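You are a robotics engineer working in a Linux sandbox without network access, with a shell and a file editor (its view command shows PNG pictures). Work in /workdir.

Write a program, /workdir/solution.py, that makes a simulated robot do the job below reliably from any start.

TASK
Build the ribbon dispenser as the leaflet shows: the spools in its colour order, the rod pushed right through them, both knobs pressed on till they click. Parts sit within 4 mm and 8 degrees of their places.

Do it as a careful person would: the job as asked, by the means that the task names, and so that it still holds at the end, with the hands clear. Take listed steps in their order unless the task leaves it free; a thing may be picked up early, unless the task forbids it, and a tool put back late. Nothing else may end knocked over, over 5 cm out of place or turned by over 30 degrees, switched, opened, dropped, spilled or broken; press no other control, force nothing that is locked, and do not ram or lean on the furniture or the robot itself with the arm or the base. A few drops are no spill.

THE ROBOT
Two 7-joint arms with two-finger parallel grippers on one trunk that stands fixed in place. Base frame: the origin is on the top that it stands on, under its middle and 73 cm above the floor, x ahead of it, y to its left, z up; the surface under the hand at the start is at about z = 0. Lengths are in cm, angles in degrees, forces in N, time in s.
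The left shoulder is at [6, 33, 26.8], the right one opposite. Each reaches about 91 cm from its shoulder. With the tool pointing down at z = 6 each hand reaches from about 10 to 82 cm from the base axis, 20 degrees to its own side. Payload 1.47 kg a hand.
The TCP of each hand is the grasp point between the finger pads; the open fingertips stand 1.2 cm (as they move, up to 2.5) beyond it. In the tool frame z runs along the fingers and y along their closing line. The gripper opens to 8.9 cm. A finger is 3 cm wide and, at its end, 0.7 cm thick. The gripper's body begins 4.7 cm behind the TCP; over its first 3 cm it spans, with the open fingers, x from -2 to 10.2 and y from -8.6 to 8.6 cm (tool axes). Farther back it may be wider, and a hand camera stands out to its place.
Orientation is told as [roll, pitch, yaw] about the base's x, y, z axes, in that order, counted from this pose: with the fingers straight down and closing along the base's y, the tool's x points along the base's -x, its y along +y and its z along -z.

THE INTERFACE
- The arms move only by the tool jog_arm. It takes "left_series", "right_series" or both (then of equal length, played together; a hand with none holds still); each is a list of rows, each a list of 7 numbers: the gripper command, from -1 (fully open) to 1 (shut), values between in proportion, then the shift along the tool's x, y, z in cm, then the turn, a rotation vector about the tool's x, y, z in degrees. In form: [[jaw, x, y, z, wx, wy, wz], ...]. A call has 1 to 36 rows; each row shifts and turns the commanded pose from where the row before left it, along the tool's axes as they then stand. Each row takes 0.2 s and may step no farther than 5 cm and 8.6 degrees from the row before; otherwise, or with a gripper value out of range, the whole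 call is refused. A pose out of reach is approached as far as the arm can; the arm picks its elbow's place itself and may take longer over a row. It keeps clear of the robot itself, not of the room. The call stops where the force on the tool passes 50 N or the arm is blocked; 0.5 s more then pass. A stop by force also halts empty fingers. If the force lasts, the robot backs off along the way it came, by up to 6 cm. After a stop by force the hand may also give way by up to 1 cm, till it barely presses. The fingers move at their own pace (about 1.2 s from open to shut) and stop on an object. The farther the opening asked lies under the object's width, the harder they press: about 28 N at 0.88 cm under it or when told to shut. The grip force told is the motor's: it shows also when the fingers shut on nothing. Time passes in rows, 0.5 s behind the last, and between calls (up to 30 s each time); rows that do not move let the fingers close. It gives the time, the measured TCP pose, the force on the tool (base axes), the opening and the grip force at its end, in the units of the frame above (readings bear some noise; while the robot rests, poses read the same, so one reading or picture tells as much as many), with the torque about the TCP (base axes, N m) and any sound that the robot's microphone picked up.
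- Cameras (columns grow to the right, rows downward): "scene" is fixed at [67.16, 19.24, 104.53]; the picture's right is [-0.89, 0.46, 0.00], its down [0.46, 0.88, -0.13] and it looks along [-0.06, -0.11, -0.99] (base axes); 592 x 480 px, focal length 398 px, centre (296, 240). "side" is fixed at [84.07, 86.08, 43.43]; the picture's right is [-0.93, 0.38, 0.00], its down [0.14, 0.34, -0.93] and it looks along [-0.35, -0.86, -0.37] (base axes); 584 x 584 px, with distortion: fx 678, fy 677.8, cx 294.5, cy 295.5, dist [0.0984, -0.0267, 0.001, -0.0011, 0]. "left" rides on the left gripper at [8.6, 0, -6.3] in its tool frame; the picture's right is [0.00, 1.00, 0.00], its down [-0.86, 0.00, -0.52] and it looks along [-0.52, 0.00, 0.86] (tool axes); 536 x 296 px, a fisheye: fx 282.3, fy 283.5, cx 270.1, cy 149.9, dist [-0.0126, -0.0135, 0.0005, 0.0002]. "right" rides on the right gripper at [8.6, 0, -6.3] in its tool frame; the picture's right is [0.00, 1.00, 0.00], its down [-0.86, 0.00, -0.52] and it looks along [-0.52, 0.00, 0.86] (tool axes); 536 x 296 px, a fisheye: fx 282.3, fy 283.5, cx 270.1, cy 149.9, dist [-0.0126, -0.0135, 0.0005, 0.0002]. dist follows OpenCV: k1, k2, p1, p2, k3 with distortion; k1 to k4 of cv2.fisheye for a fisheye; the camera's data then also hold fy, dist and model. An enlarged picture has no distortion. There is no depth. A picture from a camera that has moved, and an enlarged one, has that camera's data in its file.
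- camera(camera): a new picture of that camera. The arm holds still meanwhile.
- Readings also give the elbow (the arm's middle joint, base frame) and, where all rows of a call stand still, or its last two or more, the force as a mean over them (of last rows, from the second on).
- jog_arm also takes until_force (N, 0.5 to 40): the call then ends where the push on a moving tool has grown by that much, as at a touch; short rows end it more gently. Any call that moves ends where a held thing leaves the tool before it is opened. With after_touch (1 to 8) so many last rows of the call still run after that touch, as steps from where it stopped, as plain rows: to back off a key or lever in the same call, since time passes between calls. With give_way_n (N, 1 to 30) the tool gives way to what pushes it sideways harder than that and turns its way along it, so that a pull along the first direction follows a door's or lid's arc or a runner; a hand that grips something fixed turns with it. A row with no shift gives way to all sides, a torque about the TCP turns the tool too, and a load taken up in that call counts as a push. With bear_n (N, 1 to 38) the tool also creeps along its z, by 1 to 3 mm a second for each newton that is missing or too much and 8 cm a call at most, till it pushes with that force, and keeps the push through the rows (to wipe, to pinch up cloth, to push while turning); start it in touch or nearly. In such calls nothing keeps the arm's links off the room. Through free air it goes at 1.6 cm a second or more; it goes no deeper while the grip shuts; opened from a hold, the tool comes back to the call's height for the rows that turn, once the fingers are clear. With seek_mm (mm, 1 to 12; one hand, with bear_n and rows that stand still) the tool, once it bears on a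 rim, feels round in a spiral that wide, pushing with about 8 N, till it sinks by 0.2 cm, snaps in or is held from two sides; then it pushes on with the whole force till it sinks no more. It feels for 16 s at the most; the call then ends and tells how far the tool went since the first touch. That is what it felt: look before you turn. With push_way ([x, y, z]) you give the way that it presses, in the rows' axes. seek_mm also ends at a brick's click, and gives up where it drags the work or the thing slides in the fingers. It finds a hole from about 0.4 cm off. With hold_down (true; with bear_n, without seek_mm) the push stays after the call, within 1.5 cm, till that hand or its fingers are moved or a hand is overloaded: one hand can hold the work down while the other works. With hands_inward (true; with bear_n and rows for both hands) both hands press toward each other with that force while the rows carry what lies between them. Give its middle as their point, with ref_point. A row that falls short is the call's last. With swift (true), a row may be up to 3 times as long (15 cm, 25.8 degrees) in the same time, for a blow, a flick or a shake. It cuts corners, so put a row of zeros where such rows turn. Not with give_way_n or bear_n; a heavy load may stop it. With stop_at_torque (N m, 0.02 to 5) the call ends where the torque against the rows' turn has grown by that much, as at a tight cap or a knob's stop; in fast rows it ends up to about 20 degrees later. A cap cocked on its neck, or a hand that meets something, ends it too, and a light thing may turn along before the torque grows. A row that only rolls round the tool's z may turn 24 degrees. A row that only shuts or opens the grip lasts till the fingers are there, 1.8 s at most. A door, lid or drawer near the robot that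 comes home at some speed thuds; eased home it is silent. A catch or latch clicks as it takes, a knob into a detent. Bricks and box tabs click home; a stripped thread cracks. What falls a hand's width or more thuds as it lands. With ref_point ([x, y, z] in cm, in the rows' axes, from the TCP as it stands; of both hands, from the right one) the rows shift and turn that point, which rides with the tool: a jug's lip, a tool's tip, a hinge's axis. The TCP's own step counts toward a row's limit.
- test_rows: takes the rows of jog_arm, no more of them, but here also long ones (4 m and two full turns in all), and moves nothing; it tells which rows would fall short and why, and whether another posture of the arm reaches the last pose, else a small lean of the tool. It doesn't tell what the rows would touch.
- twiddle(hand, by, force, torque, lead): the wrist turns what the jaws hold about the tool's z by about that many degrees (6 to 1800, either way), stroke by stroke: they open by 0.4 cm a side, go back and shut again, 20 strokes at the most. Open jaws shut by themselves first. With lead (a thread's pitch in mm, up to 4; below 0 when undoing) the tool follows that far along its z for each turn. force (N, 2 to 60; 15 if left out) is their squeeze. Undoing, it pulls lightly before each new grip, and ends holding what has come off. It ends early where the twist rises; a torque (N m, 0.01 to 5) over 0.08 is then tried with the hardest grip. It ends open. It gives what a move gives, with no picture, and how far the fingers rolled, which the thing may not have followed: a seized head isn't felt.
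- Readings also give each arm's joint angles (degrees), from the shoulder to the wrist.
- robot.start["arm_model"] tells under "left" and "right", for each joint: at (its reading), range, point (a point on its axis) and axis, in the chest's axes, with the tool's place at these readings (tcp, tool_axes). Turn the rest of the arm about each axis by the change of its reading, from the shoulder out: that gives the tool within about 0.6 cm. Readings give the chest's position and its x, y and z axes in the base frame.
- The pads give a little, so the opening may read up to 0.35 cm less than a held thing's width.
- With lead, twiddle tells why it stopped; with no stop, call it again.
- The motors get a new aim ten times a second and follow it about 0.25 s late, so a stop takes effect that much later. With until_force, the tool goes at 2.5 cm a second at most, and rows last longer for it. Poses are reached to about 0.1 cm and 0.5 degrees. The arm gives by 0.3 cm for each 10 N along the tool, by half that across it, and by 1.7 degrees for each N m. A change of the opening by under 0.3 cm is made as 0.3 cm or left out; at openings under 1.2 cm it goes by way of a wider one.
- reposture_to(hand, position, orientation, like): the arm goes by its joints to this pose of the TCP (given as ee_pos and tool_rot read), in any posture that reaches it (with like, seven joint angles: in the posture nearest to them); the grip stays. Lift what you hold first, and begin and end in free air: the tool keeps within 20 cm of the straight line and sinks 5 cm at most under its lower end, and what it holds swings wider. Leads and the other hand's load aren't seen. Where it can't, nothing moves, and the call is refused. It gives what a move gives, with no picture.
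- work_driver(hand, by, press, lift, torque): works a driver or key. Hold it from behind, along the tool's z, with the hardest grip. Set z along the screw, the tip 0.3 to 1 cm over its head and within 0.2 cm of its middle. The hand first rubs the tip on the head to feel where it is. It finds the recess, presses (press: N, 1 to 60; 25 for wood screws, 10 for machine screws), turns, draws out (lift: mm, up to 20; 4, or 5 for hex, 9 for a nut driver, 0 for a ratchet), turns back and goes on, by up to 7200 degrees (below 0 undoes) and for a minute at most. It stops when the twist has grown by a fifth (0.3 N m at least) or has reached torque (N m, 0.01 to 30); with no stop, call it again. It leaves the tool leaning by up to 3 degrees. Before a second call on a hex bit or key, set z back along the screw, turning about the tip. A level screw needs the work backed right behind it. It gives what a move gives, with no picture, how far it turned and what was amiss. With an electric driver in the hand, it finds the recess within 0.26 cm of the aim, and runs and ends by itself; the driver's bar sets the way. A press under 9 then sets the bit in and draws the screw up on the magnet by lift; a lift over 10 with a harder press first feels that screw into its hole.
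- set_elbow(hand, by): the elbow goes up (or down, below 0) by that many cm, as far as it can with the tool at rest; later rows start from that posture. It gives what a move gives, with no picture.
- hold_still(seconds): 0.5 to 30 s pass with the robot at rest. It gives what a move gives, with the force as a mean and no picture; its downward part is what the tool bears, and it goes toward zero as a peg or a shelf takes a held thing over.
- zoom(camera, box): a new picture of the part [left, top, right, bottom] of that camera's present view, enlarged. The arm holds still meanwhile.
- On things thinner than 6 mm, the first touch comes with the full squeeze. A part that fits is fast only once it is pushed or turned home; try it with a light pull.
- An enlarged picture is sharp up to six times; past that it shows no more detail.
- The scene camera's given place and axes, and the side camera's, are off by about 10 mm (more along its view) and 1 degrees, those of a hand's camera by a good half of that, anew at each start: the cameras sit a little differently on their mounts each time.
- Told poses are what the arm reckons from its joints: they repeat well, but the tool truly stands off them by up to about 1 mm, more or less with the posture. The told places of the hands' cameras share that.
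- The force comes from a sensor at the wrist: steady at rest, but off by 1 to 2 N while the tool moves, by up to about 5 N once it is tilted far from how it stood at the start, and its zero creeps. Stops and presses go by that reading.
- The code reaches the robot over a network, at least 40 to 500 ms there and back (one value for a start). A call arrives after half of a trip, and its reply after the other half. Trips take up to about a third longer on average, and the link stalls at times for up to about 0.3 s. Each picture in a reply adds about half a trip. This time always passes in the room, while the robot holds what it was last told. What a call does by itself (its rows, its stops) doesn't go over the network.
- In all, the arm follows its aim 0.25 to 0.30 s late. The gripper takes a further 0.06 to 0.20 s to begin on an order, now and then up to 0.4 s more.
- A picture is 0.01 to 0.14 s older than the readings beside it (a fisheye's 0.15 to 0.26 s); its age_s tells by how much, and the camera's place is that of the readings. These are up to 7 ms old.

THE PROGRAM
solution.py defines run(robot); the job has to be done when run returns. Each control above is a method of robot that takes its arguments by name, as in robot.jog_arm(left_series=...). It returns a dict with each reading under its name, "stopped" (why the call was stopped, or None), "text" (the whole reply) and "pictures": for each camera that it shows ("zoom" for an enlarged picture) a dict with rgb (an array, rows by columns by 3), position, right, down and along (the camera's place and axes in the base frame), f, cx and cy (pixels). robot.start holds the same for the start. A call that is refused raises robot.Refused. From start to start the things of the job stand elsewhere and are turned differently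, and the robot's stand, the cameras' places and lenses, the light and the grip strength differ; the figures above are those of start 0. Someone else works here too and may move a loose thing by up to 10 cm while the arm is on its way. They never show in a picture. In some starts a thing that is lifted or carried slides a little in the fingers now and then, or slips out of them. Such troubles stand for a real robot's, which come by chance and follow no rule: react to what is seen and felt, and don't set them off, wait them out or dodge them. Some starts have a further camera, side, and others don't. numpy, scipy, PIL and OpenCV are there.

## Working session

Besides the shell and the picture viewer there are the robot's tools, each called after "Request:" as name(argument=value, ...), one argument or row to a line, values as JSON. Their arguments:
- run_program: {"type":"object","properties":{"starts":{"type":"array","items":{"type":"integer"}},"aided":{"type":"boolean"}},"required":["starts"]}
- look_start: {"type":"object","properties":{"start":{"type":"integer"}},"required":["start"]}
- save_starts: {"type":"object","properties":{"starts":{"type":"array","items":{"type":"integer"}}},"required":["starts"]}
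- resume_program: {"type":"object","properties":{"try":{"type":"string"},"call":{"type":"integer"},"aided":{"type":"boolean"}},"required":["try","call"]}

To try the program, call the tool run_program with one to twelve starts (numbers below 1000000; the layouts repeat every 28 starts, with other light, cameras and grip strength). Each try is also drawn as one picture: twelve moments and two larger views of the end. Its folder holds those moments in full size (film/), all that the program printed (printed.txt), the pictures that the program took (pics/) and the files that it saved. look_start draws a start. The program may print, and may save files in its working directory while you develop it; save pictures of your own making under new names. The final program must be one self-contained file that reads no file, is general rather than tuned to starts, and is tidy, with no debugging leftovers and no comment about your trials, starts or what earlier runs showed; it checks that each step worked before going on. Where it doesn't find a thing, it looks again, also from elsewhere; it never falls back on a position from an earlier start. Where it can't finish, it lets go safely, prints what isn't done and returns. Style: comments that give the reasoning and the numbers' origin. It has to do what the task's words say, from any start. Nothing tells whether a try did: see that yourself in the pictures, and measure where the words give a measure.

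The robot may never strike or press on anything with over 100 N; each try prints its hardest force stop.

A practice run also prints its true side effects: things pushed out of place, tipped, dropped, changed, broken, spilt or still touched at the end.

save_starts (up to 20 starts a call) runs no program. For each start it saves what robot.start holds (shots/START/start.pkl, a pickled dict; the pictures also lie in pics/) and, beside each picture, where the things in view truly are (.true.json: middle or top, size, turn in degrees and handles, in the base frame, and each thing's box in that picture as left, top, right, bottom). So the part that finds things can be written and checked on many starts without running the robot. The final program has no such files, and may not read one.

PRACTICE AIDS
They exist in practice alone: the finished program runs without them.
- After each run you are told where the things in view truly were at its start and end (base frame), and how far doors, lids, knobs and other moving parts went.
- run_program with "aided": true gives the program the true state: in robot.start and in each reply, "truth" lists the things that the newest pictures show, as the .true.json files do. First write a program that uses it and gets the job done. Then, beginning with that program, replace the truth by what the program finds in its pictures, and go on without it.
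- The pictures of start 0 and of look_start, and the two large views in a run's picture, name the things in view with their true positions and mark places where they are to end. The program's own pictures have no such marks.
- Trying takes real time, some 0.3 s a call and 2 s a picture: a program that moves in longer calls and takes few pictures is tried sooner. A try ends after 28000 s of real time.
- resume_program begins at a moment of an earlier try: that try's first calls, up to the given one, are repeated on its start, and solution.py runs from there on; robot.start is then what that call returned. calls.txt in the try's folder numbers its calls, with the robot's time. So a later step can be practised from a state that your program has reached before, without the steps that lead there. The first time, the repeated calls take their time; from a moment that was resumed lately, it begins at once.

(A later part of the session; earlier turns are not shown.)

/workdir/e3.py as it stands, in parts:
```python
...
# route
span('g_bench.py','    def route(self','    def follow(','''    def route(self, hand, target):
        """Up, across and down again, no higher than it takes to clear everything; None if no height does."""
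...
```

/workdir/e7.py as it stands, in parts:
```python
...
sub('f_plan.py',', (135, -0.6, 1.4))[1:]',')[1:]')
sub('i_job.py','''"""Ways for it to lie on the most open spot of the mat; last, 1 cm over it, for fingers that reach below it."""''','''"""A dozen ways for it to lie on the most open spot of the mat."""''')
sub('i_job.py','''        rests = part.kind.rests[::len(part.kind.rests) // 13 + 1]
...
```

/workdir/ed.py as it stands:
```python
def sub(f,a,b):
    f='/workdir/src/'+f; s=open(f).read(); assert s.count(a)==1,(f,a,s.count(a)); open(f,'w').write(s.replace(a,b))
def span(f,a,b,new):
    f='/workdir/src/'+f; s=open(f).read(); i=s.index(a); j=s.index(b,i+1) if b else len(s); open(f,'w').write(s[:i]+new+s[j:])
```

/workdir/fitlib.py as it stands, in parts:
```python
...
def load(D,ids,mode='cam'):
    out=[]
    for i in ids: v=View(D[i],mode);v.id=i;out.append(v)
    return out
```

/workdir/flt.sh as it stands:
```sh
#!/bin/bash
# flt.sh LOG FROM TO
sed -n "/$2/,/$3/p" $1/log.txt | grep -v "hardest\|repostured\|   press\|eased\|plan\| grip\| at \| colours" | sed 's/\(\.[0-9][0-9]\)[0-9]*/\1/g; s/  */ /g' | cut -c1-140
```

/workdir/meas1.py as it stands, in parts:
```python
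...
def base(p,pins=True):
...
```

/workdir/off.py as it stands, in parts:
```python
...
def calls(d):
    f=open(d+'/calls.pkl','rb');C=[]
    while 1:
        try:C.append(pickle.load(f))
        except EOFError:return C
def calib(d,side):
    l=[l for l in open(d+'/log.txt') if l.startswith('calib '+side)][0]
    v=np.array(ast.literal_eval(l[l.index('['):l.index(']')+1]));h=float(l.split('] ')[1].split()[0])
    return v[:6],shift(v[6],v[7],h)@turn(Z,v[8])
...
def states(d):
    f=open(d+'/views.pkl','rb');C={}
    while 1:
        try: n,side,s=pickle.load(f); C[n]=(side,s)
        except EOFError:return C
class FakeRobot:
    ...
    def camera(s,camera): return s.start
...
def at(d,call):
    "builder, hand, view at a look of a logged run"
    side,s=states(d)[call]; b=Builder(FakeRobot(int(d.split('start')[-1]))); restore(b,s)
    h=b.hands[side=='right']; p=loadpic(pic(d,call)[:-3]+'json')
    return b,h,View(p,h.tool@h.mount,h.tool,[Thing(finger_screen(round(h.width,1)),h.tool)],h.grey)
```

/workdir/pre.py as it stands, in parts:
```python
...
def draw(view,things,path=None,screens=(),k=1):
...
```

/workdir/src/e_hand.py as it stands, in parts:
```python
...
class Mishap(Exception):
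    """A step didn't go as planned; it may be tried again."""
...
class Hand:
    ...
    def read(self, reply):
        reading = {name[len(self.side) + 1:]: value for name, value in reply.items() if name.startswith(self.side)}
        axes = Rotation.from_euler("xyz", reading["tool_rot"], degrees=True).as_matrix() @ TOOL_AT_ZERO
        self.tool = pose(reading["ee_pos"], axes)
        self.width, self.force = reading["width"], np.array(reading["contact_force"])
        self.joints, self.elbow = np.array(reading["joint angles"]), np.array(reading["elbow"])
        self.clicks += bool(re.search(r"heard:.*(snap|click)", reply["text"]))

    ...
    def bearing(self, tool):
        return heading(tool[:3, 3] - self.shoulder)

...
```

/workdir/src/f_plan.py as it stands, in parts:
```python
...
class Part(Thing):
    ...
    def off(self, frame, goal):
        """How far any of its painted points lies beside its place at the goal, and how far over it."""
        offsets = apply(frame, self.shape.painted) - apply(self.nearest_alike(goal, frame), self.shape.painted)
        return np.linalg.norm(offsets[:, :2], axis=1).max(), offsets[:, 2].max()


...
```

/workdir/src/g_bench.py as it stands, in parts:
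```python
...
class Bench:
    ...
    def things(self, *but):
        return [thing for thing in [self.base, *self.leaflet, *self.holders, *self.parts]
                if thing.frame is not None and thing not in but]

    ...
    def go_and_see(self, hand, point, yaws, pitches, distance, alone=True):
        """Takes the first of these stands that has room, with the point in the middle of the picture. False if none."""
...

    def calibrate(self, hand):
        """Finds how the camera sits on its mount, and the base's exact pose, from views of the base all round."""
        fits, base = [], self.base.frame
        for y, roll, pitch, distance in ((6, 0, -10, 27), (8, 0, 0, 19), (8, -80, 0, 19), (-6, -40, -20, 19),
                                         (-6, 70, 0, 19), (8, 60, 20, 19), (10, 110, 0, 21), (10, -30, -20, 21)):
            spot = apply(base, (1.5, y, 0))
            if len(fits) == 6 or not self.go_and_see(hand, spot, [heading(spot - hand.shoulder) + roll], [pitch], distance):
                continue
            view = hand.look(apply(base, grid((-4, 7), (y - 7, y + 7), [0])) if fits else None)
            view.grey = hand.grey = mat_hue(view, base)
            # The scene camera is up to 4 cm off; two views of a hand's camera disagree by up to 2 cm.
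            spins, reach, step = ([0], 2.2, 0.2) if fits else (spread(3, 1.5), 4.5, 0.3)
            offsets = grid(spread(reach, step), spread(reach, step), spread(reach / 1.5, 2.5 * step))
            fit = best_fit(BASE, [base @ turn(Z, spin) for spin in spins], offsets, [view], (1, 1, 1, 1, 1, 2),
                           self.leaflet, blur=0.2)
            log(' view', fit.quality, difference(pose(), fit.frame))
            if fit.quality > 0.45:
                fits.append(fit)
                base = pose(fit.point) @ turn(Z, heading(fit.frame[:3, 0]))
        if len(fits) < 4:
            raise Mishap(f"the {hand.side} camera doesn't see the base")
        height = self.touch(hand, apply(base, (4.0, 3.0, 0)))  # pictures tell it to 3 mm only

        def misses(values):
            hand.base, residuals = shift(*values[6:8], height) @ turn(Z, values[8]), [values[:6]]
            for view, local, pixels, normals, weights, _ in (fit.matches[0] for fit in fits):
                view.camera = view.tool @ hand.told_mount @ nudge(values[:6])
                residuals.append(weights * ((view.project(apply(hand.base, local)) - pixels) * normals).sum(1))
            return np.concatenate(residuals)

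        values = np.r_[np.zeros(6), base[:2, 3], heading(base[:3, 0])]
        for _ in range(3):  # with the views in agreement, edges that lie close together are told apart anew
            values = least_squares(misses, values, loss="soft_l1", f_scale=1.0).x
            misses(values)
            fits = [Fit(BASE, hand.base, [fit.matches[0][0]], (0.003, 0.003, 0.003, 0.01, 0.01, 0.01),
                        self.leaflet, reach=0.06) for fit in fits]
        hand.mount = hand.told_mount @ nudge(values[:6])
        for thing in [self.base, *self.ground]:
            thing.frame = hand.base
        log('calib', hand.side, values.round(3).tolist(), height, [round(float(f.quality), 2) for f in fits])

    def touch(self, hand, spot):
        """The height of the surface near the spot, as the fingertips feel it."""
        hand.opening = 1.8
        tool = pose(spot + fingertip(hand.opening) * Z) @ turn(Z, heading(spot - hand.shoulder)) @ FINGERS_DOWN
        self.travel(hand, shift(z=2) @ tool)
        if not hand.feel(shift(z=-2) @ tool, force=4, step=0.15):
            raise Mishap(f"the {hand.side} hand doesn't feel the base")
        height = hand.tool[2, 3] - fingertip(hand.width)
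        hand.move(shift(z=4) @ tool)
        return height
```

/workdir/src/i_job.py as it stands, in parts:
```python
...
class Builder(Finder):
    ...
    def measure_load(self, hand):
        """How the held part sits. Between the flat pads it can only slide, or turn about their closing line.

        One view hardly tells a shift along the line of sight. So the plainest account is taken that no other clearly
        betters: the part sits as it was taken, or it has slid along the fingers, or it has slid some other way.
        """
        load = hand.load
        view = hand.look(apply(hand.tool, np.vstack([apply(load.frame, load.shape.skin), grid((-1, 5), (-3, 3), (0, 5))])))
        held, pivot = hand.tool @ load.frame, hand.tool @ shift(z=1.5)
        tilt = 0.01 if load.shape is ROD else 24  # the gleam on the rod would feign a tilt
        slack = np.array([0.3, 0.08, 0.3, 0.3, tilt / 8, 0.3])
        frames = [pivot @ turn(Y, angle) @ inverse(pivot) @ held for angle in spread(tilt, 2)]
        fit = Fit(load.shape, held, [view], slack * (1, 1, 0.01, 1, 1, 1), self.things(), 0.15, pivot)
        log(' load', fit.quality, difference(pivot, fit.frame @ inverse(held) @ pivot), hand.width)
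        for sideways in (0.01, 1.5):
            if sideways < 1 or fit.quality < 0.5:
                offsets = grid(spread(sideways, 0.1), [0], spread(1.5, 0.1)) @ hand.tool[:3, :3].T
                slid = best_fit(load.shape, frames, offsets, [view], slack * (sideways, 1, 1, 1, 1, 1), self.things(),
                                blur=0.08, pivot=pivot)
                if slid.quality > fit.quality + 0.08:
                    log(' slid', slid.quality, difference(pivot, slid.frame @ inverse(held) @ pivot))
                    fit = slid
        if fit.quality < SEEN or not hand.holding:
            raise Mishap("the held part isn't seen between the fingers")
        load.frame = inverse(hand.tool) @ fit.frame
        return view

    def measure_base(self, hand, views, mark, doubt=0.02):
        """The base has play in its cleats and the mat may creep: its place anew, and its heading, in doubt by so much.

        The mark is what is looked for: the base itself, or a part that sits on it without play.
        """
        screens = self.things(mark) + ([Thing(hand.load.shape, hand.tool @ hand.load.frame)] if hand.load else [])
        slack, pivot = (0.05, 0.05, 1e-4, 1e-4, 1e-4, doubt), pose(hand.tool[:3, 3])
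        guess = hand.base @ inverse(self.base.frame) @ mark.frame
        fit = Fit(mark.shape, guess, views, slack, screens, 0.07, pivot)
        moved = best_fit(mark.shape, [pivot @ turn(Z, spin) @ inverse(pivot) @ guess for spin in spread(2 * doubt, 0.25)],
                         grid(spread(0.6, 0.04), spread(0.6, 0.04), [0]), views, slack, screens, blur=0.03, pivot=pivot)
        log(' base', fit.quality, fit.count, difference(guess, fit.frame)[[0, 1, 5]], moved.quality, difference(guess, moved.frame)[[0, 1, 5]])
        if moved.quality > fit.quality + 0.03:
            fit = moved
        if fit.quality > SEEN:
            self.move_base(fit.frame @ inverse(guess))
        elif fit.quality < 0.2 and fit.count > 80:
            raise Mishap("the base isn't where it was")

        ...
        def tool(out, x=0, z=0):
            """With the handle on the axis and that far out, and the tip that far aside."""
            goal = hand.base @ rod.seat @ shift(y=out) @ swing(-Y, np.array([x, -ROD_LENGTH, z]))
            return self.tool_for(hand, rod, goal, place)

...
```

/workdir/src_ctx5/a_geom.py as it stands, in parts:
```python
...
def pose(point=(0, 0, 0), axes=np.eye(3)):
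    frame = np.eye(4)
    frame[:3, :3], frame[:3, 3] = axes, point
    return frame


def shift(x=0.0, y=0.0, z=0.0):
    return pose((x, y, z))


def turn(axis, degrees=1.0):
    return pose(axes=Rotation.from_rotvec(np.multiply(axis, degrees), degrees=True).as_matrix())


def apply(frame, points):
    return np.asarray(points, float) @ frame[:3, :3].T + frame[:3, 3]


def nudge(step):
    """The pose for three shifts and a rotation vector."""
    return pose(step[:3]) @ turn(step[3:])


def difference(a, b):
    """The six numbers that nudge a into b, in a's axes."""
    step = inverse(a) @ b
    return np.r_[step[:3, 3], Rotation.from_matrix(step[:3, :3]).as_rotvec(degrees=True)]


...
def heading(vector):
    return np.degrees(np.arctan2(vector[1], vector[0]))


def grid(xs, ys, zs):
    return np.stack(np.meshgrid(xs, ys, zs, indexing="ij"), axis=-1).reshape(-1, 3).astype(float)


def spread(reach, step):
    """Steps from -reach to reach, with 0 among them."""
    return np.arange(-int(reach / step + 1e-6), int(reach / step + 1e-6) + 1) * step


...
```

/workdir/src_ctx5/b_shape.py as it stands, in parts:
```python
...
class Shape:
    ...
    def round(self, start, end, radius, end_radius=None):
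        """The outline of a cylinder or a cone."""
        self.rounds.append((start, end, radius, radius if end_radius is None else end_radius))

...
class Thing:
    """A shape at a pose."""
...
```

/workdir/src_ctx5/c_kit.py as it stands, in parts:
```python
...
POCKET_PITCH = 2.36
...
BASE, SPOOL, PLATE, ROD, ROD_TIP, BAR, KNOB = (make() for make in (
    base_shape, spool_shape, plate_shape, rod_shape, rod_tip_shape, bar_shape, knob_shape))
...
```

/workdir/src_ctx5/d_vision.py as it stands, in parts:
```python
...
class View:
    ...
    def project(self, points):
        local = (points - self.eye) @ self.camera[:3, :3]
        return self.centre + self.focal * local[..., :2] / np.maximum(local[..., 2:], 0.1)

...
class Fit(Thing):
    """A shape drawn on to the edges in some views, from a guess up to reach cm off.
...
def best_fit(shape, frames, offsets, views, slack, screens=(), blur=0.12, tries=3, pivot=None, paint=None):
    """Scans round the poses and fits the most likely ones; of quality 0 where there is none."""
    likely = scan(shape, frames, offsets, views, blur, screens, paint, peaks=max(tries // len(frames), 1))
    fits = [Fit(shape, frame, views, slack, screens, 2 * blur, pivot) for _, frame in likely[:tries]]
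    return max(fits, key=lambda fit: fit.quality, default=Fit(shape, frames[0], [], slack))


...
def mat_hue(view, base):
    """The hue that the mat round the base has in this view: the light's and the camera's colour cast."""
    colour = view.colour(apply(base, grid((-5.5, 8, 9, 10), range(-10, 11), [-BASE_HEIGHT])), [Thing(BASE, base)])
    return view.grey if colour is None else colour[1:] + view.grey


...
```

```bash
cd /workdir && cp -r src src_ctx6 && grep -n " view\|calib\|align" runs/023_start1022/log.txt | head -30; for d in runs/023_start10{08,19,20,21,24,26,27,74,95} runs/021_*; do echo $d; grep "calib" $d/log.txt | cut -c1-200; done; cat pre.py pic.py
```

```text
7: view 0.76 [40.87 -1.73  3.34  0.53  0.91 -0.33]
10: view 0.9 [40.91 -1.77  3.37  0.17  0.67 -0.13]
13: view 0.84 [41.26 -1.73  3.3   0.51 -0.2  -0.16]
14: view 0.74 [41.16 -4.02  3.31  0.46 -0.25 -0.19]
19: view 0.91 [40.95 -2.01  3.38 -0.21  0.47 -0.18]
22: view 0.79 [40.62 -2.03  3.31  0.09  0.86 -0.67]
23:calib left [0.019, -0.099, -0.036, 0.559, 0.026, -0.257, 41.14, -1.954, 0.061] 3.27 [0.76, 0.9, 0.83, 0.86, 0.91, 0.88]
24:align 0.91 [ 0.43  0.41 -0.15 -0.12  0.04  0.46]
28: view 0.7 [40.9  -2.34  1.49 -0.32  0.29 -0.3 ]
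29: view 0.88 [40.88 -2.67  2.   -0.09 -0.06  0.07]
30: view 0.84 [40.35 -2.1   2.1   0.2  -0.57 -0.19]
31: view 0.71 [40.86 -0.    1.8  -0.28  0.24 -0.  ]
32: view 0.66 [41.53  2.24  1.99  0.1  -0.11  0.11]
33: view 0.58 [41.71 -0.34  2.32 -0.11  0.27  0.09]
34:calib right [-0.89, 1.686, -1.303, 2.472, -0.876, -0.554, 40.385, -0.859, 0.237] 3.27 [0.44, 0.06, 0.39, 0.45, 0.34, 0.43]
runs/023_start1008
calib left [-0.073, 0.053, 0.192, -0.16, -0.213, 0.072, 41.126, 8.021, 0.047] 3.34 [0.77, 0.91, 0.86, 0.89, 0.92, 0.89]
calib right [-0.022, -0.052, 0.472, 0.087, -0.841, 0.012, 41.104, 7.961, -0.008] 3.32 [0.78, 0.89, 0.9, 0.91, 0.84, 0.84]
runs/023_start1019
calib left [-0.388, -0.046, -0.593, -0.096, 0.102, 0.212, 41.125, -1.976, 0.018] 3.33 [0.81, 0.92, 0.88, 0.87, 0.91, 0.89]
calib right [-0.853, 0.578, 0.255, 0.157, -0.066, 0.484, 41.064, -1.977, 0.19] 3.16 [0.77, 0.85, 0.9, 0.84, 0.77, 0.83]
runs/023_start1020
calib left [-0.336, -0.773, 0.52, -0.776, -0.067, 0.31, 41.116, -2.014, -0.068] 3.31 [0.76, 0.89, 0.84, 0.85, 0.86, 0.87]
calib right [0.13, -0.25, -0.36, -0.038, 0.147, 0.252, 41.085, -2.039, -0.04] 3.28 [0.77, 0.88, 0.92, 0.88, 0.83, 0.86]
runs/023_start1021
calib left [-0.363, 0.42, 0.242, 0.29, -0.139, -0.102, 41.014, -2.063, -0.117] 3.3 [0.79, 0.9, 0.7, 0.63, 0.93, 0.91]
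calib right [0.645, -0.129, 0.234, -0.241, -0.169, 0.24, 41.056, -2.011, 0.047] 3.34 [0.73, 0.85, 0.9, 0.88, 0.78, 0.79]
runs/023_start1024
calib left [0.103, 0.039, -0.146, 0.338, -0.065, -0.311, 41.074, -2.061, -0.142] 3.35 [0.8, 0.87, 0.82, 0.82, 0.84, 0.88]
calib right [-0.74, -0.071, -0.511, 0.359, -0.299, 0.039, 41.074, -1.987, 0.015] 3.35 [0.74, 0.85, 0.9, 0.87, 0.81, 0.81]
runs/023_start1026
calib left [-0.278, 0.556, 0.141, 0.103, 0.646, 0.081, 41.047, -2.033, -0.071] 3.32 [0.81, 0.92, 0.86, 0.9, 0.93, 0.92]
calib right [0.017, 0.21, 0.533, 0.307, -0.093, -0.448, 41.085, -2.066, -0.15] 3.36 [0.71, 0.83, 0.9, 0.84, 0.77, 0.79]
runs/023_start1027
calib left [-0.145, 0.31, 0.151, 0.259, 0.134, -0.245, 41.119, -2.003, -0.1] 3.34 [0.78, 0.91, 0.84, 0.86, 0.91, 0.89]
calib right [0.662, 0.178, -1.365, -0.092, 0.187, 0.334, 41.091, -1.978, 0.023] 3.33 [0.69, 0.86, 0.92, 0.89, 0.78, 0.79]
runs/023_start1074
calib left [0.034, 0.177, 0.652, -0.084, 0.212, -0.039, 51.659, -21.837, 45.018] 3.32 [0.8, 0.85, 0.88, 0.89, 0.78, 0.91]
calib right [0.057, -0.011, 1.071, -0.044, -0.045, 0.347, 51.696, -21.86, 45.028] 3.31 [0.79, 0.92, 0.88, 0.87, 0.92, 0.84]
runs/023_start1095
calib left [-0.283, 0.241, 1.814, -0.238, 0.63, 0.249, 51.663, -21.89, 45.126] 3.3 [0.81, 0.9, 0.89, 0.88, 0.9, 0.89]
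calib right [-0.402, 0.012, 0.243, 0.137, -0.066, 0.113, 51.697, -21.822, 45.01] 3.33 [0.79, 0.93, 0.89, 0.89, 0.9, 0.91]
runs/021_start1023
calib left [-0.27, -0.188, 0.006, -0.217, 0.299, 0.312, 41.14, -12.015, -0.007] 3.34 [0.82, 0.92, 0.87, 0.89, 0.91, 0.89]
calib right [0.536, -0.127, 0.13, -0.155, -0.18, -0.217, 41.121, -11.999, -0.029] 3.22 [0.72, 0.89, 0.9, 0.9, 0.79, 0.78]
runs/021_start1030
calib left [0.393, 0.478, -1.568, -0.538, 0.03, -0.408, 41.113, 8.063, 0.065] 3.28 [0.73, 0.91, 0.85, 0.88, 0.9, 0.87]
calib right [0.293, -0.179, 0.478, 0.109, -0.351, -0.004, 41.122, 7.967, 0.015] 3.32 [0.78, 0.9, 0.92, 0.92, 0.85, 0.85]
runs/021_start1035
calib left [-0.22, 0.6, -0.628, 0.696, -0.346, 0.35, 41.087, -11.947, 0.078] 3.4 [0.79, 0.77, 0.89, 0.89, 0.66, 0.62]
calib right [0.091, -0.239, -0.647, 0.173, -0.082, -0.552, 41.086, -12.0, 0.072] 3.32 [0.74, 0.87, 0.92, 0.9, 0.86, 0.81]
runs/021_start1046
calib left [0.304, -0.567, -0.773, 0.124, -0.369, -0.105, 51.647, -21.859, 45.059] 3.26 [0.81, 0.85, 0.83, 0.89, 0.9, 0.92]
calib right [-0.455, 0.232, -0.086, -0.022, 0.193, 0.275, 51.699, -21.867, 45.019] 3.31 [0.8, 0.91, 0.74, 0.7, 0.92, 0.92]
runs/021_start1062
calib left [-0.265, -0.187, 0.195, -0.103, 0.515, -0.089, 51.791, -21.839, 45.082] 3.46 [0.81, 0.86, 0.89, 0.9, 0.93, 0.9]
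calib right [-0.277, -0.143, 0.661, -0.334, 0.186, 0.47, 51.723, -21.893, 44.739] 3.3 [0.78, 0.92, 0.86, 0.88, 0.91, 0.87]
runs/021_start1067
calib left [0.273, 0.224, -1.326, 0.351, -0.047, 0.272, 51.71, -21.807, 45.039] 3.34 [0.79, 0.84, 0.86, 0.86, 0.92, 0.87]
calib right [0.196, 0.79, 0.622, 0.099, 0.762, 0.092, 51.71, -21.844, 45.047] 3.32 [0.78, 0.93, 0.86, 0.88, 0.92, 0.89]
import glob,pickle,json,time,sys
for f in sorted(glob.glob('/workdir/src/*.py')): exec(compile(open(f).read(),f,'exec'))
np.set_printoptions(precision=2,suppress=True,linewidth=200)
def draw(view,things,path=None,screens=(),k=1):
    im=np.exp(view.image@np.linalg.inv(OPPONENT.T))-12;im=np.clip(im*200/np.percentile(im,97),0,255).astype(np.uint8)[...,::-1]
    im=cv2.resize(im,None,fx=k,fy=k)
    for t in things:
        P,n=view.edges(t,screens)
        for p in view.project(P): cv2.circle(im,tuple(np.round(((p+.5)*k-.5)*8).astype(int)),8,(0,255,0),-1,cv2.LINE_AA,3)
    if path: cv2.imwrite(path,im)
    return im
# pic.py DIR CALL -> picture file of that call
import sys,glob
def pic(d,call):
    n=sum(1 for l in open(d+'/calls.txt') if l.split()[0].isdigit() and int(l.split()[0])<=call and l.split()[3] in('zoom','camera'))
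    fs=sorted((f for f in glob.glob(d+'/pics/*.png') if not f.split('/')[-1].startswith('000_')),key=lambda f:int(f.split('/')[-1].split('_')[0]))
    return fs[n-1]
if __name__=='__main__': print(*[pic(sys.argv[1],int(c)) for c in sys.argv[2:]])
```

```bash
cd /workdir && cat > t20.py <<'E'
exec(open('/workdir/off.py').read())
for d in sys.argv[1:]:
    S=states(d); ns=sorted(S)
    out=[]
    for side in ('left','right'):
        mine=[n for n in ns if S[n][0]==side and np.allclose(S[n][1]['hands'][side=='right']['mount'],S[n][1]['hands'][side=='right']['told_mount'])]
        fits=[];base=None
        for n in mine:
            b,h,view=at(d,n)
            if base is None: base=b.base.frame
            t0=time.time()
            spins, reach, step = ([0], 2.2, 0.2) if fits else (spread(3, 1.5), 4.5, 0.3)
            offsets = grid(spread(reach, step), spread(reach, step), spread(reach / 1.5, 2.5 * step))
            slack=(1,1,1,1,1,2)
            fit = best_fit(BASE, [base @ turn(Z, spin) for spin in spins], offsets, [view], slack, b.leaflet, blur=0.2)
            t1=time.time()
            al=[Fit(BASE, fit.frame@shift(y=k*POCKET_PITCH),[view],slack,b.leaflet) for k in (-2,-1,0,1,2)]
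            fit=max(al,key=lambda f:f.quality)
            print(d[-4:],side,n,[round(float(f.quality),2) for f in al],fit.point, '' if fit is al[2] else '<<<',round(t1-t0,1),round(time.time()-t1,1))
            fits.append(fit); base = pose(fit.point) @ turn(Z, heading(fit.frame[:3, 0]))
E
python3 t20.py runs/023_start1022 runs/023_start1021 runs/021_start1035
```

```text
1022 left 35 [0.5, 0.55, 0.75, 0.53, 0.48] [40.89 -1.72  3.36]  0.6 0.2
1022 left 42 [0.67, 0.71, 0.9, 0.64, 0.58] [40.91 -1.77  3.36]  0.1 0.2
1022 left 48 [0.63, 0.67, 0.84, 0.6, 0.55] [41.26 -1.73  3.3 ]  0.2 0.2
1022 left 56 [0.79, 0.79, 0.74, 0.86, 0.65] [41.17 -1.66  3.33] <<< 0.1 0.1
1022 left 81 [0.58, 0.64, 0.91, 0.68, 0.63] [40.95 -2.01  3.37]  0.1 0.1
1022 left 93 [0.62, 0.65, 0.79, 0.63, 0.62] [40.61 -2.03  3.3 ]  0.2 0.2
1022 right 117 [0.56, 0.62, 0.7, 0.59, 0.54] [40.9  -2.35  1.46]  0.5 0.2
1022 right 120 [0.68, 0.71, 0.88, 0.65, 0.59] [40.88 -2.67  2.  ]  0.2 0.1
1022 right 124 [0.59, 0.65, 0.84, 0.6, 0.55] [40.35 -2.1   2.11]  0.1 0.1
1022 right 127 [0.65, 0.63, 0.68, 0.59, 0.55] [40.84 -2.47  1.65]  0.1 0.1
1022 right 132 [0.77, 0.82, 0.69, 0.66, 0.66] [41.53 -2.48  1.98] <<< 0.1 0.1
1022 right 135 [0.67, 0.67, 0.82, 0.63, 0.58] [41.73 -2.85  2.26]  0.2 0.1
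1021 left 25 [0.55, 0.61, 0.8, 0.57, 0.51] [41.01 -2.57  3.41]  0.6 0.2
1021 left 30 [0.6, 0.65, 0.85, 0.6, 0.55] [41.11 -2.71  3.43]  0.2 0.2
1021 left 34 [0.67, 0.7, 0.86, 0.62, 0.57] [40.47 -2.14  3.32]  0.1 0.2
1021 left 37 [0.83, 0.79, 0.89, 0.68, 0.66] [40.61 -2.32  3.43]  0.1 0.1
1021 left 42 [0.69, 0.7, 0.93, 0.74, 0.7] [41.54 -2.31  3.32]  0.1 0.2
1021 left 45 [0.74, 0.75, 0.91, 0.72, 0.71] [41.55 -2.29  3.23]  0.2 0.2
1021 right 60 [0.54, 0.56, 0.71, 0.55, 0.52] [40.74 -1.53  3.58]  0.5 0.2
1021 right 63 [0.65, 0.67, 0.83, 0.62, 0.57] [40.7  -1.57  3.54]  0.2 0.2
1021 right 67 [0.68, 0.72, 0.91, 0.64, 0.59] [41.51 -1.55  3.62]  0.1 0.1
1021 right 70 [0.83, 0.79, 0.89, 0.7, 0.68] [41.08 -1.44  3.53]  0.1 0.1
1021 right 75 [0.66, 0.65, 0.8, 0.67, 0.65] [40.44 -2.08  3.62]  0.1 0.1
1021 right 78 [0.69, 0.68, 0.79, 0.63, 0.55] [40.49 -2.03  3.51]  0.2 0.2
1035 left 28 [0.57, 0.62, 0.8, 0.58, 0.5] [ 40.87 -12.24   2.66]  0.6 0.2
1035 left 31 [0.71, 0.75, 0.93, 0.68, 0.61] [ 40.88 -12.27   2.58]  0.2 0.2
1035 left 35 [0.6, 0.66, 0.81, 0.58, 0.53] [ 40.88 -11.88   2.68]  0.2 0.2
1035 left 38 [0.78, 0.89, 0.7, 0.68, 0.64] [ 40.69 -12.17   2.77] <<< 0.2 0.2
1035 left 43 [0.75, 0.75, 0.84, 0.7, 0.65] [ 41.2  -12.35   2.79]  0.2 0.2
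1035 left 46 [0.68, 0.69, 0.88, 0.64, 0.62] [ 41.04 -12.53   2.79]  0.2 0.2
1035 right 61 [0.57, 0.59, 0.72, 0.58, 0.52] [ 40.63 -12.24   2.98]  0.5 0.2
1035 right 64 [0.67, 0.69, 0.86, 0.64, 0.62] [ 40.51 -12.28   2.97]  0.2 0.2
1035 right 68 [0.71, 0.75, 0.92, 0.67, 0.62] [ 40.64 -11.56   2.94]  0.1 0.1
1035 right 71 [0.63, 0.6, 0.75, 0.63, 0.58] [ 40.72 -11.93   2.59]  0.1 0.1
1035 right 77 [0.64, 0.63, 0.64, 0.51, 0.51] [ 41.08 -12.43   2.86]  0.1 0.1
1035 right 80 [0.64, 0.61, 0.83, 0.56, 0.59] [ 41.08 -12.68   3.16]  0.2 0.2
```

```bash
cd /workdir && python3 - <<'E'
exec(open('ed.py').read())
span('g_bench.py','    def calibrate(self, hand):','    def touch(','''    def calibrate(self, hand):
        """Finds how the camera sits on its mount, and the base's exact pose, from views of the base all round."""
        fits, hand.base, hand.mount = [], self.base.frame, hand.told_mount
        for y, roll, pitch, distance in ((6, 0, -10, 27), (8, 0, 0, 19), (8, -80, 0, 19), (-6, -40, -20, 19),
                                         (-6, 70, 0, 19), (8, 60, 20, 19), (10, 110, 0, 21), (10, -30, -20, 21)):
            spot = apply(hand.base, (1.5, y, 0))
            if len(fits) == 6 or not self.go_and_see(hand, spot, [hand.bearing(pose(spot)) + roll], [pitch], distance):
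                continue
            view = hand.look(apply(hand.base, grid((-4, 7), (y - 7, y + 7), [0])) if fits else None)
            view.grey = hand.grey = mat_hue(view, hand.base)
            # The scene camera is up to 4 cm off; a hand's views disagree by up to 2 cm till they are reconciled.
            fit = self.fit_base(view, hand.base, (4.5, 2.2, 2.2, 1.0)[min(len(fits), 3)])
            log(' view', fit.quality, difference(pose(), fit.frame), difference(hand.base, fit.frame)[:3])
            if fit.quality > 0.45:
                fits.append(fit)
                hand.base = pose(fit.point) @ turn(Z, heading(fit.frame[:3, 0]))
                fits = self.reconcile(hand, fits) if len(fits) > 2 else fits
        if len(fits) > 3:  # pictures tell the height to 3 mm only
            fits = self.reconcile(hand, fits, height=self.touch(hand, apply(hand.base, (4.0, 3.0, 0))))
        log('calib', hand.side, np.r_[difference(hand.told_mount, hand.mount), hand.base[:2, 3], heading(hand.base[:3, 0])].round(3).tolist(), hand.base[2, 3], [round(float(f.quality), 2) for f in fits])
        if sum(fit.quality > 0.55 for fit in fits) < 4:
            raise Mishap(f"the {hand.side} camera's views of the base don't agree")
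        for thing in [self.base, *self.ground]:
            thing.frame = hand.base

    def fit_base(self, view, guess, reach):
        """The base within reach cm of the guess. It fits nearly as well one pocket or one chamfer's width aside."""
        slack, step = (1, 1, 1, 1, 1, 2), max(reach / 15, 0.2)
        fit = best_fit(BASE, [guess @ turn(Z, spin) for spin in spread(reach / 1.5, 1.5)],
                       grid(spread(reach, step), spread(reach, step), spread(reach / 1.5, 2.5 * step)),
                       [view], slack, self.leaflet, blur=0.2)
        fit = max((Fit(BASE, fit.frame @ shift(y=aside), [view], slack, self.leaflet)
                   for aside in spread(reach + 1, POCKET_PITCH)), key=lambda fit: fit.quality)
        for _ in range(2):
            offsets = grid(*[spread(0.3, 0.05)] * 2, spread(0.3, 0.15)) @ view.camera[:3, :3].T
            fit = max(fit, best_fit(BASE, [fit.frame], offsets, [view], slack, self.leaflet, blur=0.04),
                      key=lambda fit: fit.quality)
        return fit

    def reconcile(self, hand, fits, height=None):
        """Sets the camera's mount and the base's pose so that all these fits agree; gives them as they then are."""
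        def misses(values):
            hand.mount = hand.told_mount @ nudge(values[:6])
            hand.base = shift(*values[6:8], values[8] if height is None else height) @ turn(Z, values[9])
            residuals = [values[:6]]
            for view, local, pixels, normals, weights, _ in (match for fit in fits for match in fit.matches):
                view.camera = view.tool @ hand.mount
                residuals.append(weights * ((view.project(apply(hand.base, local)) - pixels) * normals).sum(1))
            return np.concatenate(residuals)

        views = [match[0] for fit in fits for match in fit.matches]
        values = np.r_[difference(hand.told_mount, hand.mount), hand.base[:3, 3], heading(hand.base[:3, 0])]
        for _ in range(3):  # with the views in agreement, edges that lie close together are told apart anew
            values = least_squares(misses, values, loss="soft_l1", f_scale=1.0).x
            misses(values)
            fits = [Fit(BASE, hand.base, [view], (0.003, 0.003, 0.003, 0.01, 0.01, 0.01), self.leaflet, reach=0.06)
                    for view in views]
        return fits

''')
E
cat > t20.py <<'E'
exec(open('/workdir/off.py').read())
for d in sys.argv[1:]:
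    S=states(d); ns=sorted(S)
    for side in ('left','right'):
        i=side=='right'
        mine=[n for n in ns if S[n][0]==side and np.allclose(S[n][1]['hands'][i]['mount'],S[n][1]['hands'][i]['told_mount'])]
        b,h,view=at(d,mine[0]); it=iter(mine); b.go_and_see=lambda *a,**k: True
        def look(points=None):
            _,h2,v=at(d,next(it)); v.camera=v.tool@h.mount; return v
        h.look=look; b.touch=lambda *a: calib(d,side)[1][2,3]
        t0=time.time()
        L=[]
        def log(*a): L.append(a)
        try: b.calibrate(h)
        except Mishap as e: print('MISHAP',e)
        print(d[-4:],side,[round(float(a[1]),2) for a in L[:-1]],[round(float(np.abs(a[3][:2]).max()),2) for a in L[:-1]],[round(float(a[2][2]),2) for a in L[3:-1]],round(time.time()-t0,1))
        print('    new',np.array(L[-1][2]),L[-1][4]); l=[l for l in open(d+'/log.txt') if l.startswith('calib '+side)][0]
        print('    old',np.array(ast.literal_eval(l[l.index('['):l.index(']')+1])),l[l.rindex('['):].strip())
E
python3 t20.py runs/023_start1022 runs/023_start1021 runs/021_start1035 runs/021_start1046 runs/023_start1095
```

```text
1022 left [0.75, 0.9, 0.84, 0.86, 0.91, 0.88] [0.68, 0.04, 0.36, 0.09, 0.07, 0.0] [3.48, 3.26, 3.28] 5.8
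    new [ 0.03 -0.1  -0.04  0.57  0.01 -0.26 41.14 -1.96  0.06] [0.76, 0.9, 0.83, 0.86, 0.91, 0.88]
    old [ 0.02 -0.1  -0.04  0.56  0.03 -0.26 41.14 -1.95  0.06] [0.76, 0.9, 0.83, 0.86, 0.91, 0.88]
1022 right [0.75, 0.88, 0.93, 0.9, 0.82, 0.82] [0.51, 0.21, 0.71, 0.2, 0.04, 0.01] [3.3, 3.5, 3.32] 5.2
    new [-0.33  0.16 -1.42  0.03 -0.11 -0.06 41.02 -2.    0.07] [0.74, 0.89, 0.93, 0.89, 0.82, 0.81]
    old [-0.89  1.69 -1.3   2.47 -0.88 -0.55 40.38 -0.86  0.24] [0.44, 0.06, 0.39, 0.45, 0.34, 0.43]
1021 left [0.8, 0.93, 0.86, 0.89, 0.93, 0.91] [0.6, 0.06, 0.6, 0.02, 0.02, 0.02] [3.22, 3.21, 3.2] 5.9
    new [-0.39  0.34  0.21  0.12 -0.17 -0.1  41.05 -2.01 -0.12] [0.8, 0.93, 0.84, 0.87, 0.93, 0.91]
    old [-0.36  0.42  0.24  0.29 -0.14 -0.1  41.01 -2.06 -0.12] [0.79, 0.9, 0.7, 0.63, 0.93, 0.91]
1021 right [0.71, 0.83, 0.91, 0.89, 0.8, 0.79] [0.53, 0.04, 0.81, 0.14, 0.11, 0.02] [3.47, 3.66, 3.41] 5.3
    new [ 0.65 -0.13  0.23 -0.24 -0.17  0.24 41.06 -2.01  0.05] [0.73, 0.85, 0.9, 0.88, 0.78, 0.79]
    old [ 0.65 -0.13  0.23 -0.24 -0.17  0.24 41.06 -2.01  0.05] [0.73, 0.85, 0.9, 0.88, 0.78, 0.79]
1035 left [0.8, 0.93, 0.9, 0.89, 0.93, 0.91] [1.11, 0.03, 0.52, 0.04, 0.05, 0.0] [3.41, 3.29, 3.32] 5.8
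    new [ -0.34   0.65  -0.67   1.03  -0.2    0.42  41.15 -12.04   0.04] [0.8, 0.93, 0.87, 0.88, 0.93, 0.91]
    old [ -0.22   0.6   -0.63   0.7   -0.35   0.35  41.09 -11.95   0.08] [0.79, 0.77, 0.89, 0.89, 0.66, 0.62]
1035 right [0.75, 0.86, 0.92, 0.91, 0.86, 0.83] [0.63, 0.07, 0.73, 0.16, 0.09, 0.02] [3.6, 3.46, 3.31] 5.4
    new [  0.1   -0.21  -0.65   0.25  -0.09  -0.55  41.09 -12.     0.07] [0.73, 0.86, 0.92, 0.9, 0.86, 0.82]
    old [  0.09  -0.24  -0.65   0.17  -0.08  -0.55  41.09 -12.     0.07] [0.74, 0.87, 0.92, 0.9, 0.86, 0.81]
1046 left [0.81, 0.85, 0.84, 0.89, 0.9, 0.92] [1.79, 0.09, 0.98, 0.02, 0.01, 0.01] [3.29, 3.24, 3.24] 5.6
    new [  0.3   -0.57  -0.77   0.13  -0.37  -0.1   51.65 -21.86  45.06] [0.81, 0.85, 0.83, 0.89, 0.9, 0.92]
    old [  0.3   -0.57  -0.77   0.12  -0.37  -0.1   51.65 -21.86  45.06] [0.81, 0.85, 0.83, 0.89, 0.9, 0.92]
1046 right [0.8, 0.94, 0.87, 0.89, 0.92, 0.92] [0.46, 0.11, 0.38, 0.11, 0.04, 0.01] [3.54, 3.18, 3.25] 5.8
    new [ -0.45   0.18  -0.13  -0.1    0.11   0.24  51.69 -21.83  45.02] [0.8, 0.94, 0.85, 0.88, 0.92, 0.92]
    old [ -0.46   0.23  -0.09  -0.02   0.19   0.28  51.7  -21.87  45.02] [0.8, 0.91, 0.74, 0.7, 0.92, 0.92]
1095 left [0.82, 0.9, 0.89, 0.88, 0.9, 0.9] [1.41, 0.26, 1.17, 0.04, 0.02, 0.02] [3.2, 3.25, 3.28] 5.9
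    new [ -0.28   0.24   1.81  -0.24   0.63   0.25  51.66 -21.89  45.13] [0.81, 0.9, 0.89, 0.88, 0.9, 0.89]
    old [ -0.28   0.24   1.81  -0.24   0.63   0.25  51.66 -21.89  45.13] [0.81, 0.9, 0.89, 0.88, 0.9, 0.89]
1095 right [0.81, 0.94, 0.9, 0.89, 0.9, 0.91] [0.37, 0.04, 0.41, 0.05, 0.06, 0.03] [3.48, 3.32, 3.37] 5.6
    new [ -0.4    0.01   0.24   0.14  -0.07   0.11  51.7  -21.82  45.01] [0.79, 0.93, 0.89, 0.89, 0.9, 0.91]
    old [ -0.4    0.01   0.24   0.14  -0.07   0.11  51.7  -21.82  45.01] [0.79, 0.93, 0.89, 0.89, 0.9, 0.91]
```

```bash
cd /workdir && python3 - <<'E'
exec(open('ed.py').read())
sub('i_job.py','''        if moved.quality > fit.quality + 0.03:
''','''        if moved.quality > fit.quality + max(0.03, 12 / (fit.count + 1)):  # a dozen points may agree by chance
''')
E
./flt.sh runs/023_start1095 "== purple spool 0" "== purple spool 2" | head -60; cat t15.py
```

```text
== purple spool 0 call 425 t 585.7
 off purple spool 42.24 -0.77
measure purple spool 0.24 [ 86.79 -34.08 4.06] [-0.12 -0.39 -0. 0.03 -0. -0.36]
MISHAP the purple spool isn't where it should be 438
== purple spool 1 call 439 t 610.0
examine purple spool 0.27 [ 16.55 -35.98 -0.23 -0.03 -25.01 -178.11]
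leaflet 0.79 [ 37.9 -44.76 13.29]
 search [0.63, 0.41, 0.33, 0.15, 0.11, 0.1, 0.44, 0.09]
 #480 jog_arm the right upper arm leant on something, up to 17 N
 #481 reposture_to the right upper arm leant on something, up to 16 N
examine purple spool 0.84 [ 16.15 -35.42 0.8 0.23 0. -0.12]
 off purple spool 42.19 -0.69
measure purple spool 0.86 [ 88.06 -35.35 4.04] [-0.01 0.12 -0.04 -0.09 0.01 -0.24]
 #500 jog_arm the right upper arm leant on something, up to 14 N
 #501 jog_arm the right upper arm leant on something, up to 13 N
 #502 jog_arm the right upper arm leant on something, up to 11 N
 load -0.02 [ 0.03 -0.01 -0. 0. 0.42 -0. ] 4.88
 slid 0.11 [-0. -0.03 1.31 0.01 13.82 0. ]
 slid 0.26 [ 1.36 -0.01 1.54 0.01 3.02 -0. ]
MISHAP the held part isn't seen between the fingers 514
 load 0.04 [-0.07 -0.01 -0. 0. -0.52 0. ] 4.88
 slid 0.13 [-0.02 0.02 0.95 -0.01 6.71 -0. ]
== purple spool 2 call 524 t 728.8
# replay measure_load on saved views, from the first (picked) pose, plus synthetic slides
exec(open('off.py').read())
def log(*a): pass
kind=int(sys.argv[1]); most=int(sys.argv[2])
for d in sorted(sum([glob.glob(p) for p in sys.argv[3:]],[])):
    S=states(d); Zc=set(zoom_calls(d)); first=None; out=[]
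    for n,(side,s) in S.items():
        l=s['hands'][side=='right']['load']
        if not any(h['load'] for h in s['hands']): first=None
        if not l or l[0]!=kind or n not in Zc or len(out)>=most: continue
        if first is None: first=l[1]
        elif kind!=2: continue
        b,h,v=at(d,n); h.look=lambda p=None:v; row=[]
        for dz in (0,-.7,-.3,.3,.7):
            h.load.frame=shift(z=dz)@first
            try: b.measure_load(h); e=(h.load.frame-first)[[0,2],3]; row.append('%5.2f,%5.2f'%tuple(e))
            except Mishap: row.append('   unseen  ')
        out.append(n); print(d[-4:],n,' | '.join(row))
```

```bash
cd /workdir && grep -n "a dozen points" src/i_job.py && grep -n "def reconcile" src/g_bench.py && sed -n '/^ *49[0-9] /,/^ *52[0-4] /p' runs/023_start1095/calls.txt | cut -c1-150 | head -40; python3 - <<'E'
exec(open('/workdir/off.py').read())
d='runs/023_start1095'
for n,name,k,r in calls(d):
    if 494<=n<=524: print(n,name,np.array(r['right_ee_pos']),np.array(r['right_tool_rot']),r['right_width'],np.array(r['right_contact_force']),(r['stopped'] or '')[:30])
E
```

```text
109:        if moved.quality > fit.quality + max(0.03, 12 / (fit.count + 1)):  # a dozen points may agree by chance
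168:    def reconcile(self, hand, fits, height=None):
490 678.5 s jog_arm
491 679.4 s jog_arm
492 680.2 s jog_arm
493 681.1 s jog_arm
494 681.9 s jog_arm
495 683.8 s jog_arm
496 684.6 s jog_arm
497 685.7 s hold_still
498 685.8 s zoom
499 688.6 s jog_arm
500 690.0 s jog_arm
501 691.9 s jog_arm
502 693.5 s jog_arm
503 695.0 s reposture_to
504 696.0 s jog_arm
505 697.1 s jog_arm
506 701.3 s jog_arm
507 702.5 s reposture_to
508 703.7 s reposture_to
509 706.3 s jog_arm
510 707.4 s jog_arm
511 708.8 s jog_arm
512 709.6 s jog_arm
513 710.7 s hold_still
514 710.8 s zoom
515 712.9 s jog_arm
516 717.0 s jog_arm
517 718.9 s jog_arm
518 720.0 s jog_arm
519 721.4 s jog_arm
520 722.5 s hold_still
494 jog_arm [ 84.67 -32.95  10.2 ] [ 11.  -29.2 -54.8] 6.24 [-0.9  0.   1. ] 
495 jog_arm [ 84.71 -32.64   9.73] [  5.9 -31.7 -47.7] 6.24 [-0.8  0.3  0.7] 
496 jog_arm [ 84.69 -32.6    9.88] [  5.9 -31.7 -48.2] 6.24 [-0.8  0.3  0.8] 
497 hold_still [ 84.68 -32.62   9.84] [  5.9 -31.7 -48.2] 6.24 [-0.9  0.3  0.5] 
499 jog_arm [ 86.41 -34.02   6.04] [  5.9 -31.7 -48.3] 6.24 [-0.8  0.3  1. ] 
500 jog_arm [ 86.76 -34.13   5.59] [  5.9 -31.7 -48.3] 6.24 [-0.8  0.   0.7] 
501 jog_arm [ 86.73 -34.18   5.59] [  6.  -31.8 -48.3] 5.0 [-0.6  0.2  1.3] 
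502 jog_arm [ 86.72 -34.19   7.97] [  5.9 -31.7 -48.2] 5.0 [-0.6  0.5  0.5] 
503 reposture_to [ 86.76 -34.2    8.  ] [  6.  -31.8 -48.3] 5.0 [-0.8  0.3  0.6] 
504 jog_arm [ 86.61 -34.14  10.52] [  5.9 -31.7 -48.2] 5.0 [-0.7  0.4  0.3] 
505 jog_arm [ 86.69 -34.27  12.91] [  5.9 -31.7 -48.3] 5.0 [-0.9  0.3  0.3] 
506 jog_arm [ 60.4  -23.32  13.04] [  2.  -31.9 -45.7] 5.0 [-0.5  0.4  0.8] 
507 reposture_to [ 60.38 -23.32  13.07] [  2.2 -31.7 -45.9] 5.0 [-0.8  0.2  0.4] 
508 reposture_to [ 60.36 -23.32  13.11] [  2.1 -31.7 -45.8] 5.0 [-0.8  0.3  0.7] 
509 jog_arm [ 48.17 -18.03  10.73] [  0.6 -33.2 -45.4] 4.96 [-6.7 -4.3 26.8] 
510 jog_arm [ 48.09 -17.87   9.44] [  0.5 -32.2 -45. ] 4.92 [-2.  -1.2 24.8] 
511 jog_arm [ 47.82 -18.02   8.5 ] [ -0.5 -31.2 -44.3] 4.88 [-0.8  0.6  0.6] stopped in row 4 (right hand):
512 jog_arm [ 47.67 -18.1    9.33] [ -1.  -30.9 -44.1] 4.88 [-0.8  0.3  0.3] 
513 hold_still [ 47.68 -18.09   9.32] [ -1.  -30.9 -44.1] 4.88 [-0.8  0.4  0.3] 
515 jog_arm [ 47.73 -18.13  11.88] [ -1.  -30.8 -44.1] 4.88 [-0.8  0.1  0.5] 
516 jog_arm [ 72.18 -23.83  13.59] [ -1.  -31.6 -43.8] 4.88 [-0.9  0.3  0.3] 
517 jog_arm [ 78.03 -25.17  11.1 ] [ -1.  -32.1 -43.8] 4.88 [-0.8  0.1  0.5] 
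518 jog_arm [ 78.03 -25.18   8.61] [ -1.  -32.2 -43.8] 4.88 [-0.7  0.2  0.3] 
519 jog_arm [ 77.99 -25.31   7.07] [ -1.1 -32.1 -43.8] 4.88 [-0.9  0.4  0.6] 
520 hold_still [ 77.98 -25.28   7.07] [ -1.1 -32.1 -43.8] 4.88 [-0.7  0.2  0.4] 
522 jog_arm [ 78.02 -25.27   5.33] [ -1.  -32.1 -43.8] 4.88 [-1.4 -0.2  1.3] stopped in row 9 (right hand):
523 jog_arm [ 77.95 -25.3    5.35] [ -1.  -32.1 -43.8] 5.52 [-0.9  0.3  0.6] 
524 jog_arm [ 75.99 -23.38   9.59] [ -1.1 -32.1 -43.8] 5.52 [-0.7  0.2  0.8] 
```

```bash
cd /workdir && python3 - <<'E'
exec(open('ed.py').read())
sub('i_job.py','''        for sideways in (0.01, 1.5):
            if sideways < 1 or fit.quality < 0.5:
                offsets = grid(spread(sideways, 0.1), [0], spread(1.5, 0.1)) @ hand.tool[:3, :3].T
''','''        for sideways in (0.01, 1.5):
            if sideways < 1 or fit.quality < 0.5:
                offsets = grid(spread(sideways, 0.1), [0], spread(1.5 + sideways, 0.1)) @ hand.tool[:3, :3].T
''')
exec(open('off.py').read())
b,h,v=at('runs/023_start1095',514); h.look=lambda p=None:v
t0=time.time()
try: b.measure_load(h)
except Mishap as e: print(e)
print(time.time()-t0)
E
```

```text
 load -0.02463122846391476 [ 0.03 -0.01 -0.    0.    0.42 -0.  ] 4.88
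 slid 0.11216344914647303 [-0.   -0.03  1.31  0.01 13.82  0.  ]
 slid 0.40489719270043223 [ 0.9   0.01  2.74 -0.   -1.19  0.  ]
0.5116641521453857
```

```bash
cd /workdir && python3 - <<'E'
exec(open('off.py').read())
b,h,v=at('runs/023_start1095',514); h.look=lambda p=None:v
a=draw(v,[Thing(SPOOL,h.tool@h.load.frame)],screens=b.things())
print(h.load.frame)
b.measure_load(h)
print(h.load.frame)
c=draw(v,[Thing(SPOOL,h.tool@h.load.frame)],screens=b.things())
cv2.imwrite('v/a.png',np.hstack([a,c]))
E
```

```text
[[ 0.05  0.85 -0.53 -0.68]
 [ 1.    0.    0.09 -0.02]
 [ 0.08 -0.53 -0.84  2.25]
 [ 0.    0.    0.    1.  ]]
 load -0.02463122846391476 [ 0.03 -0.01 -0.    0.    0.42 -0.  ] 4.88
 slid 0.11216344914647303 [-0.   -0.03  1.31  0.01 13.82  0.  ]
 slid 0.40489719270043223 [ 0.9   0.01  2.74 -0.   -1.19  0.  ]
[[ 0.04  0.86 -0.51  0.2 ]
 [ 1.    0.    0.09 -0.01]
 [ 0.08 -0.51 -0.85  4.97]
 [ 0.    0.    0.    1.  ]]
```

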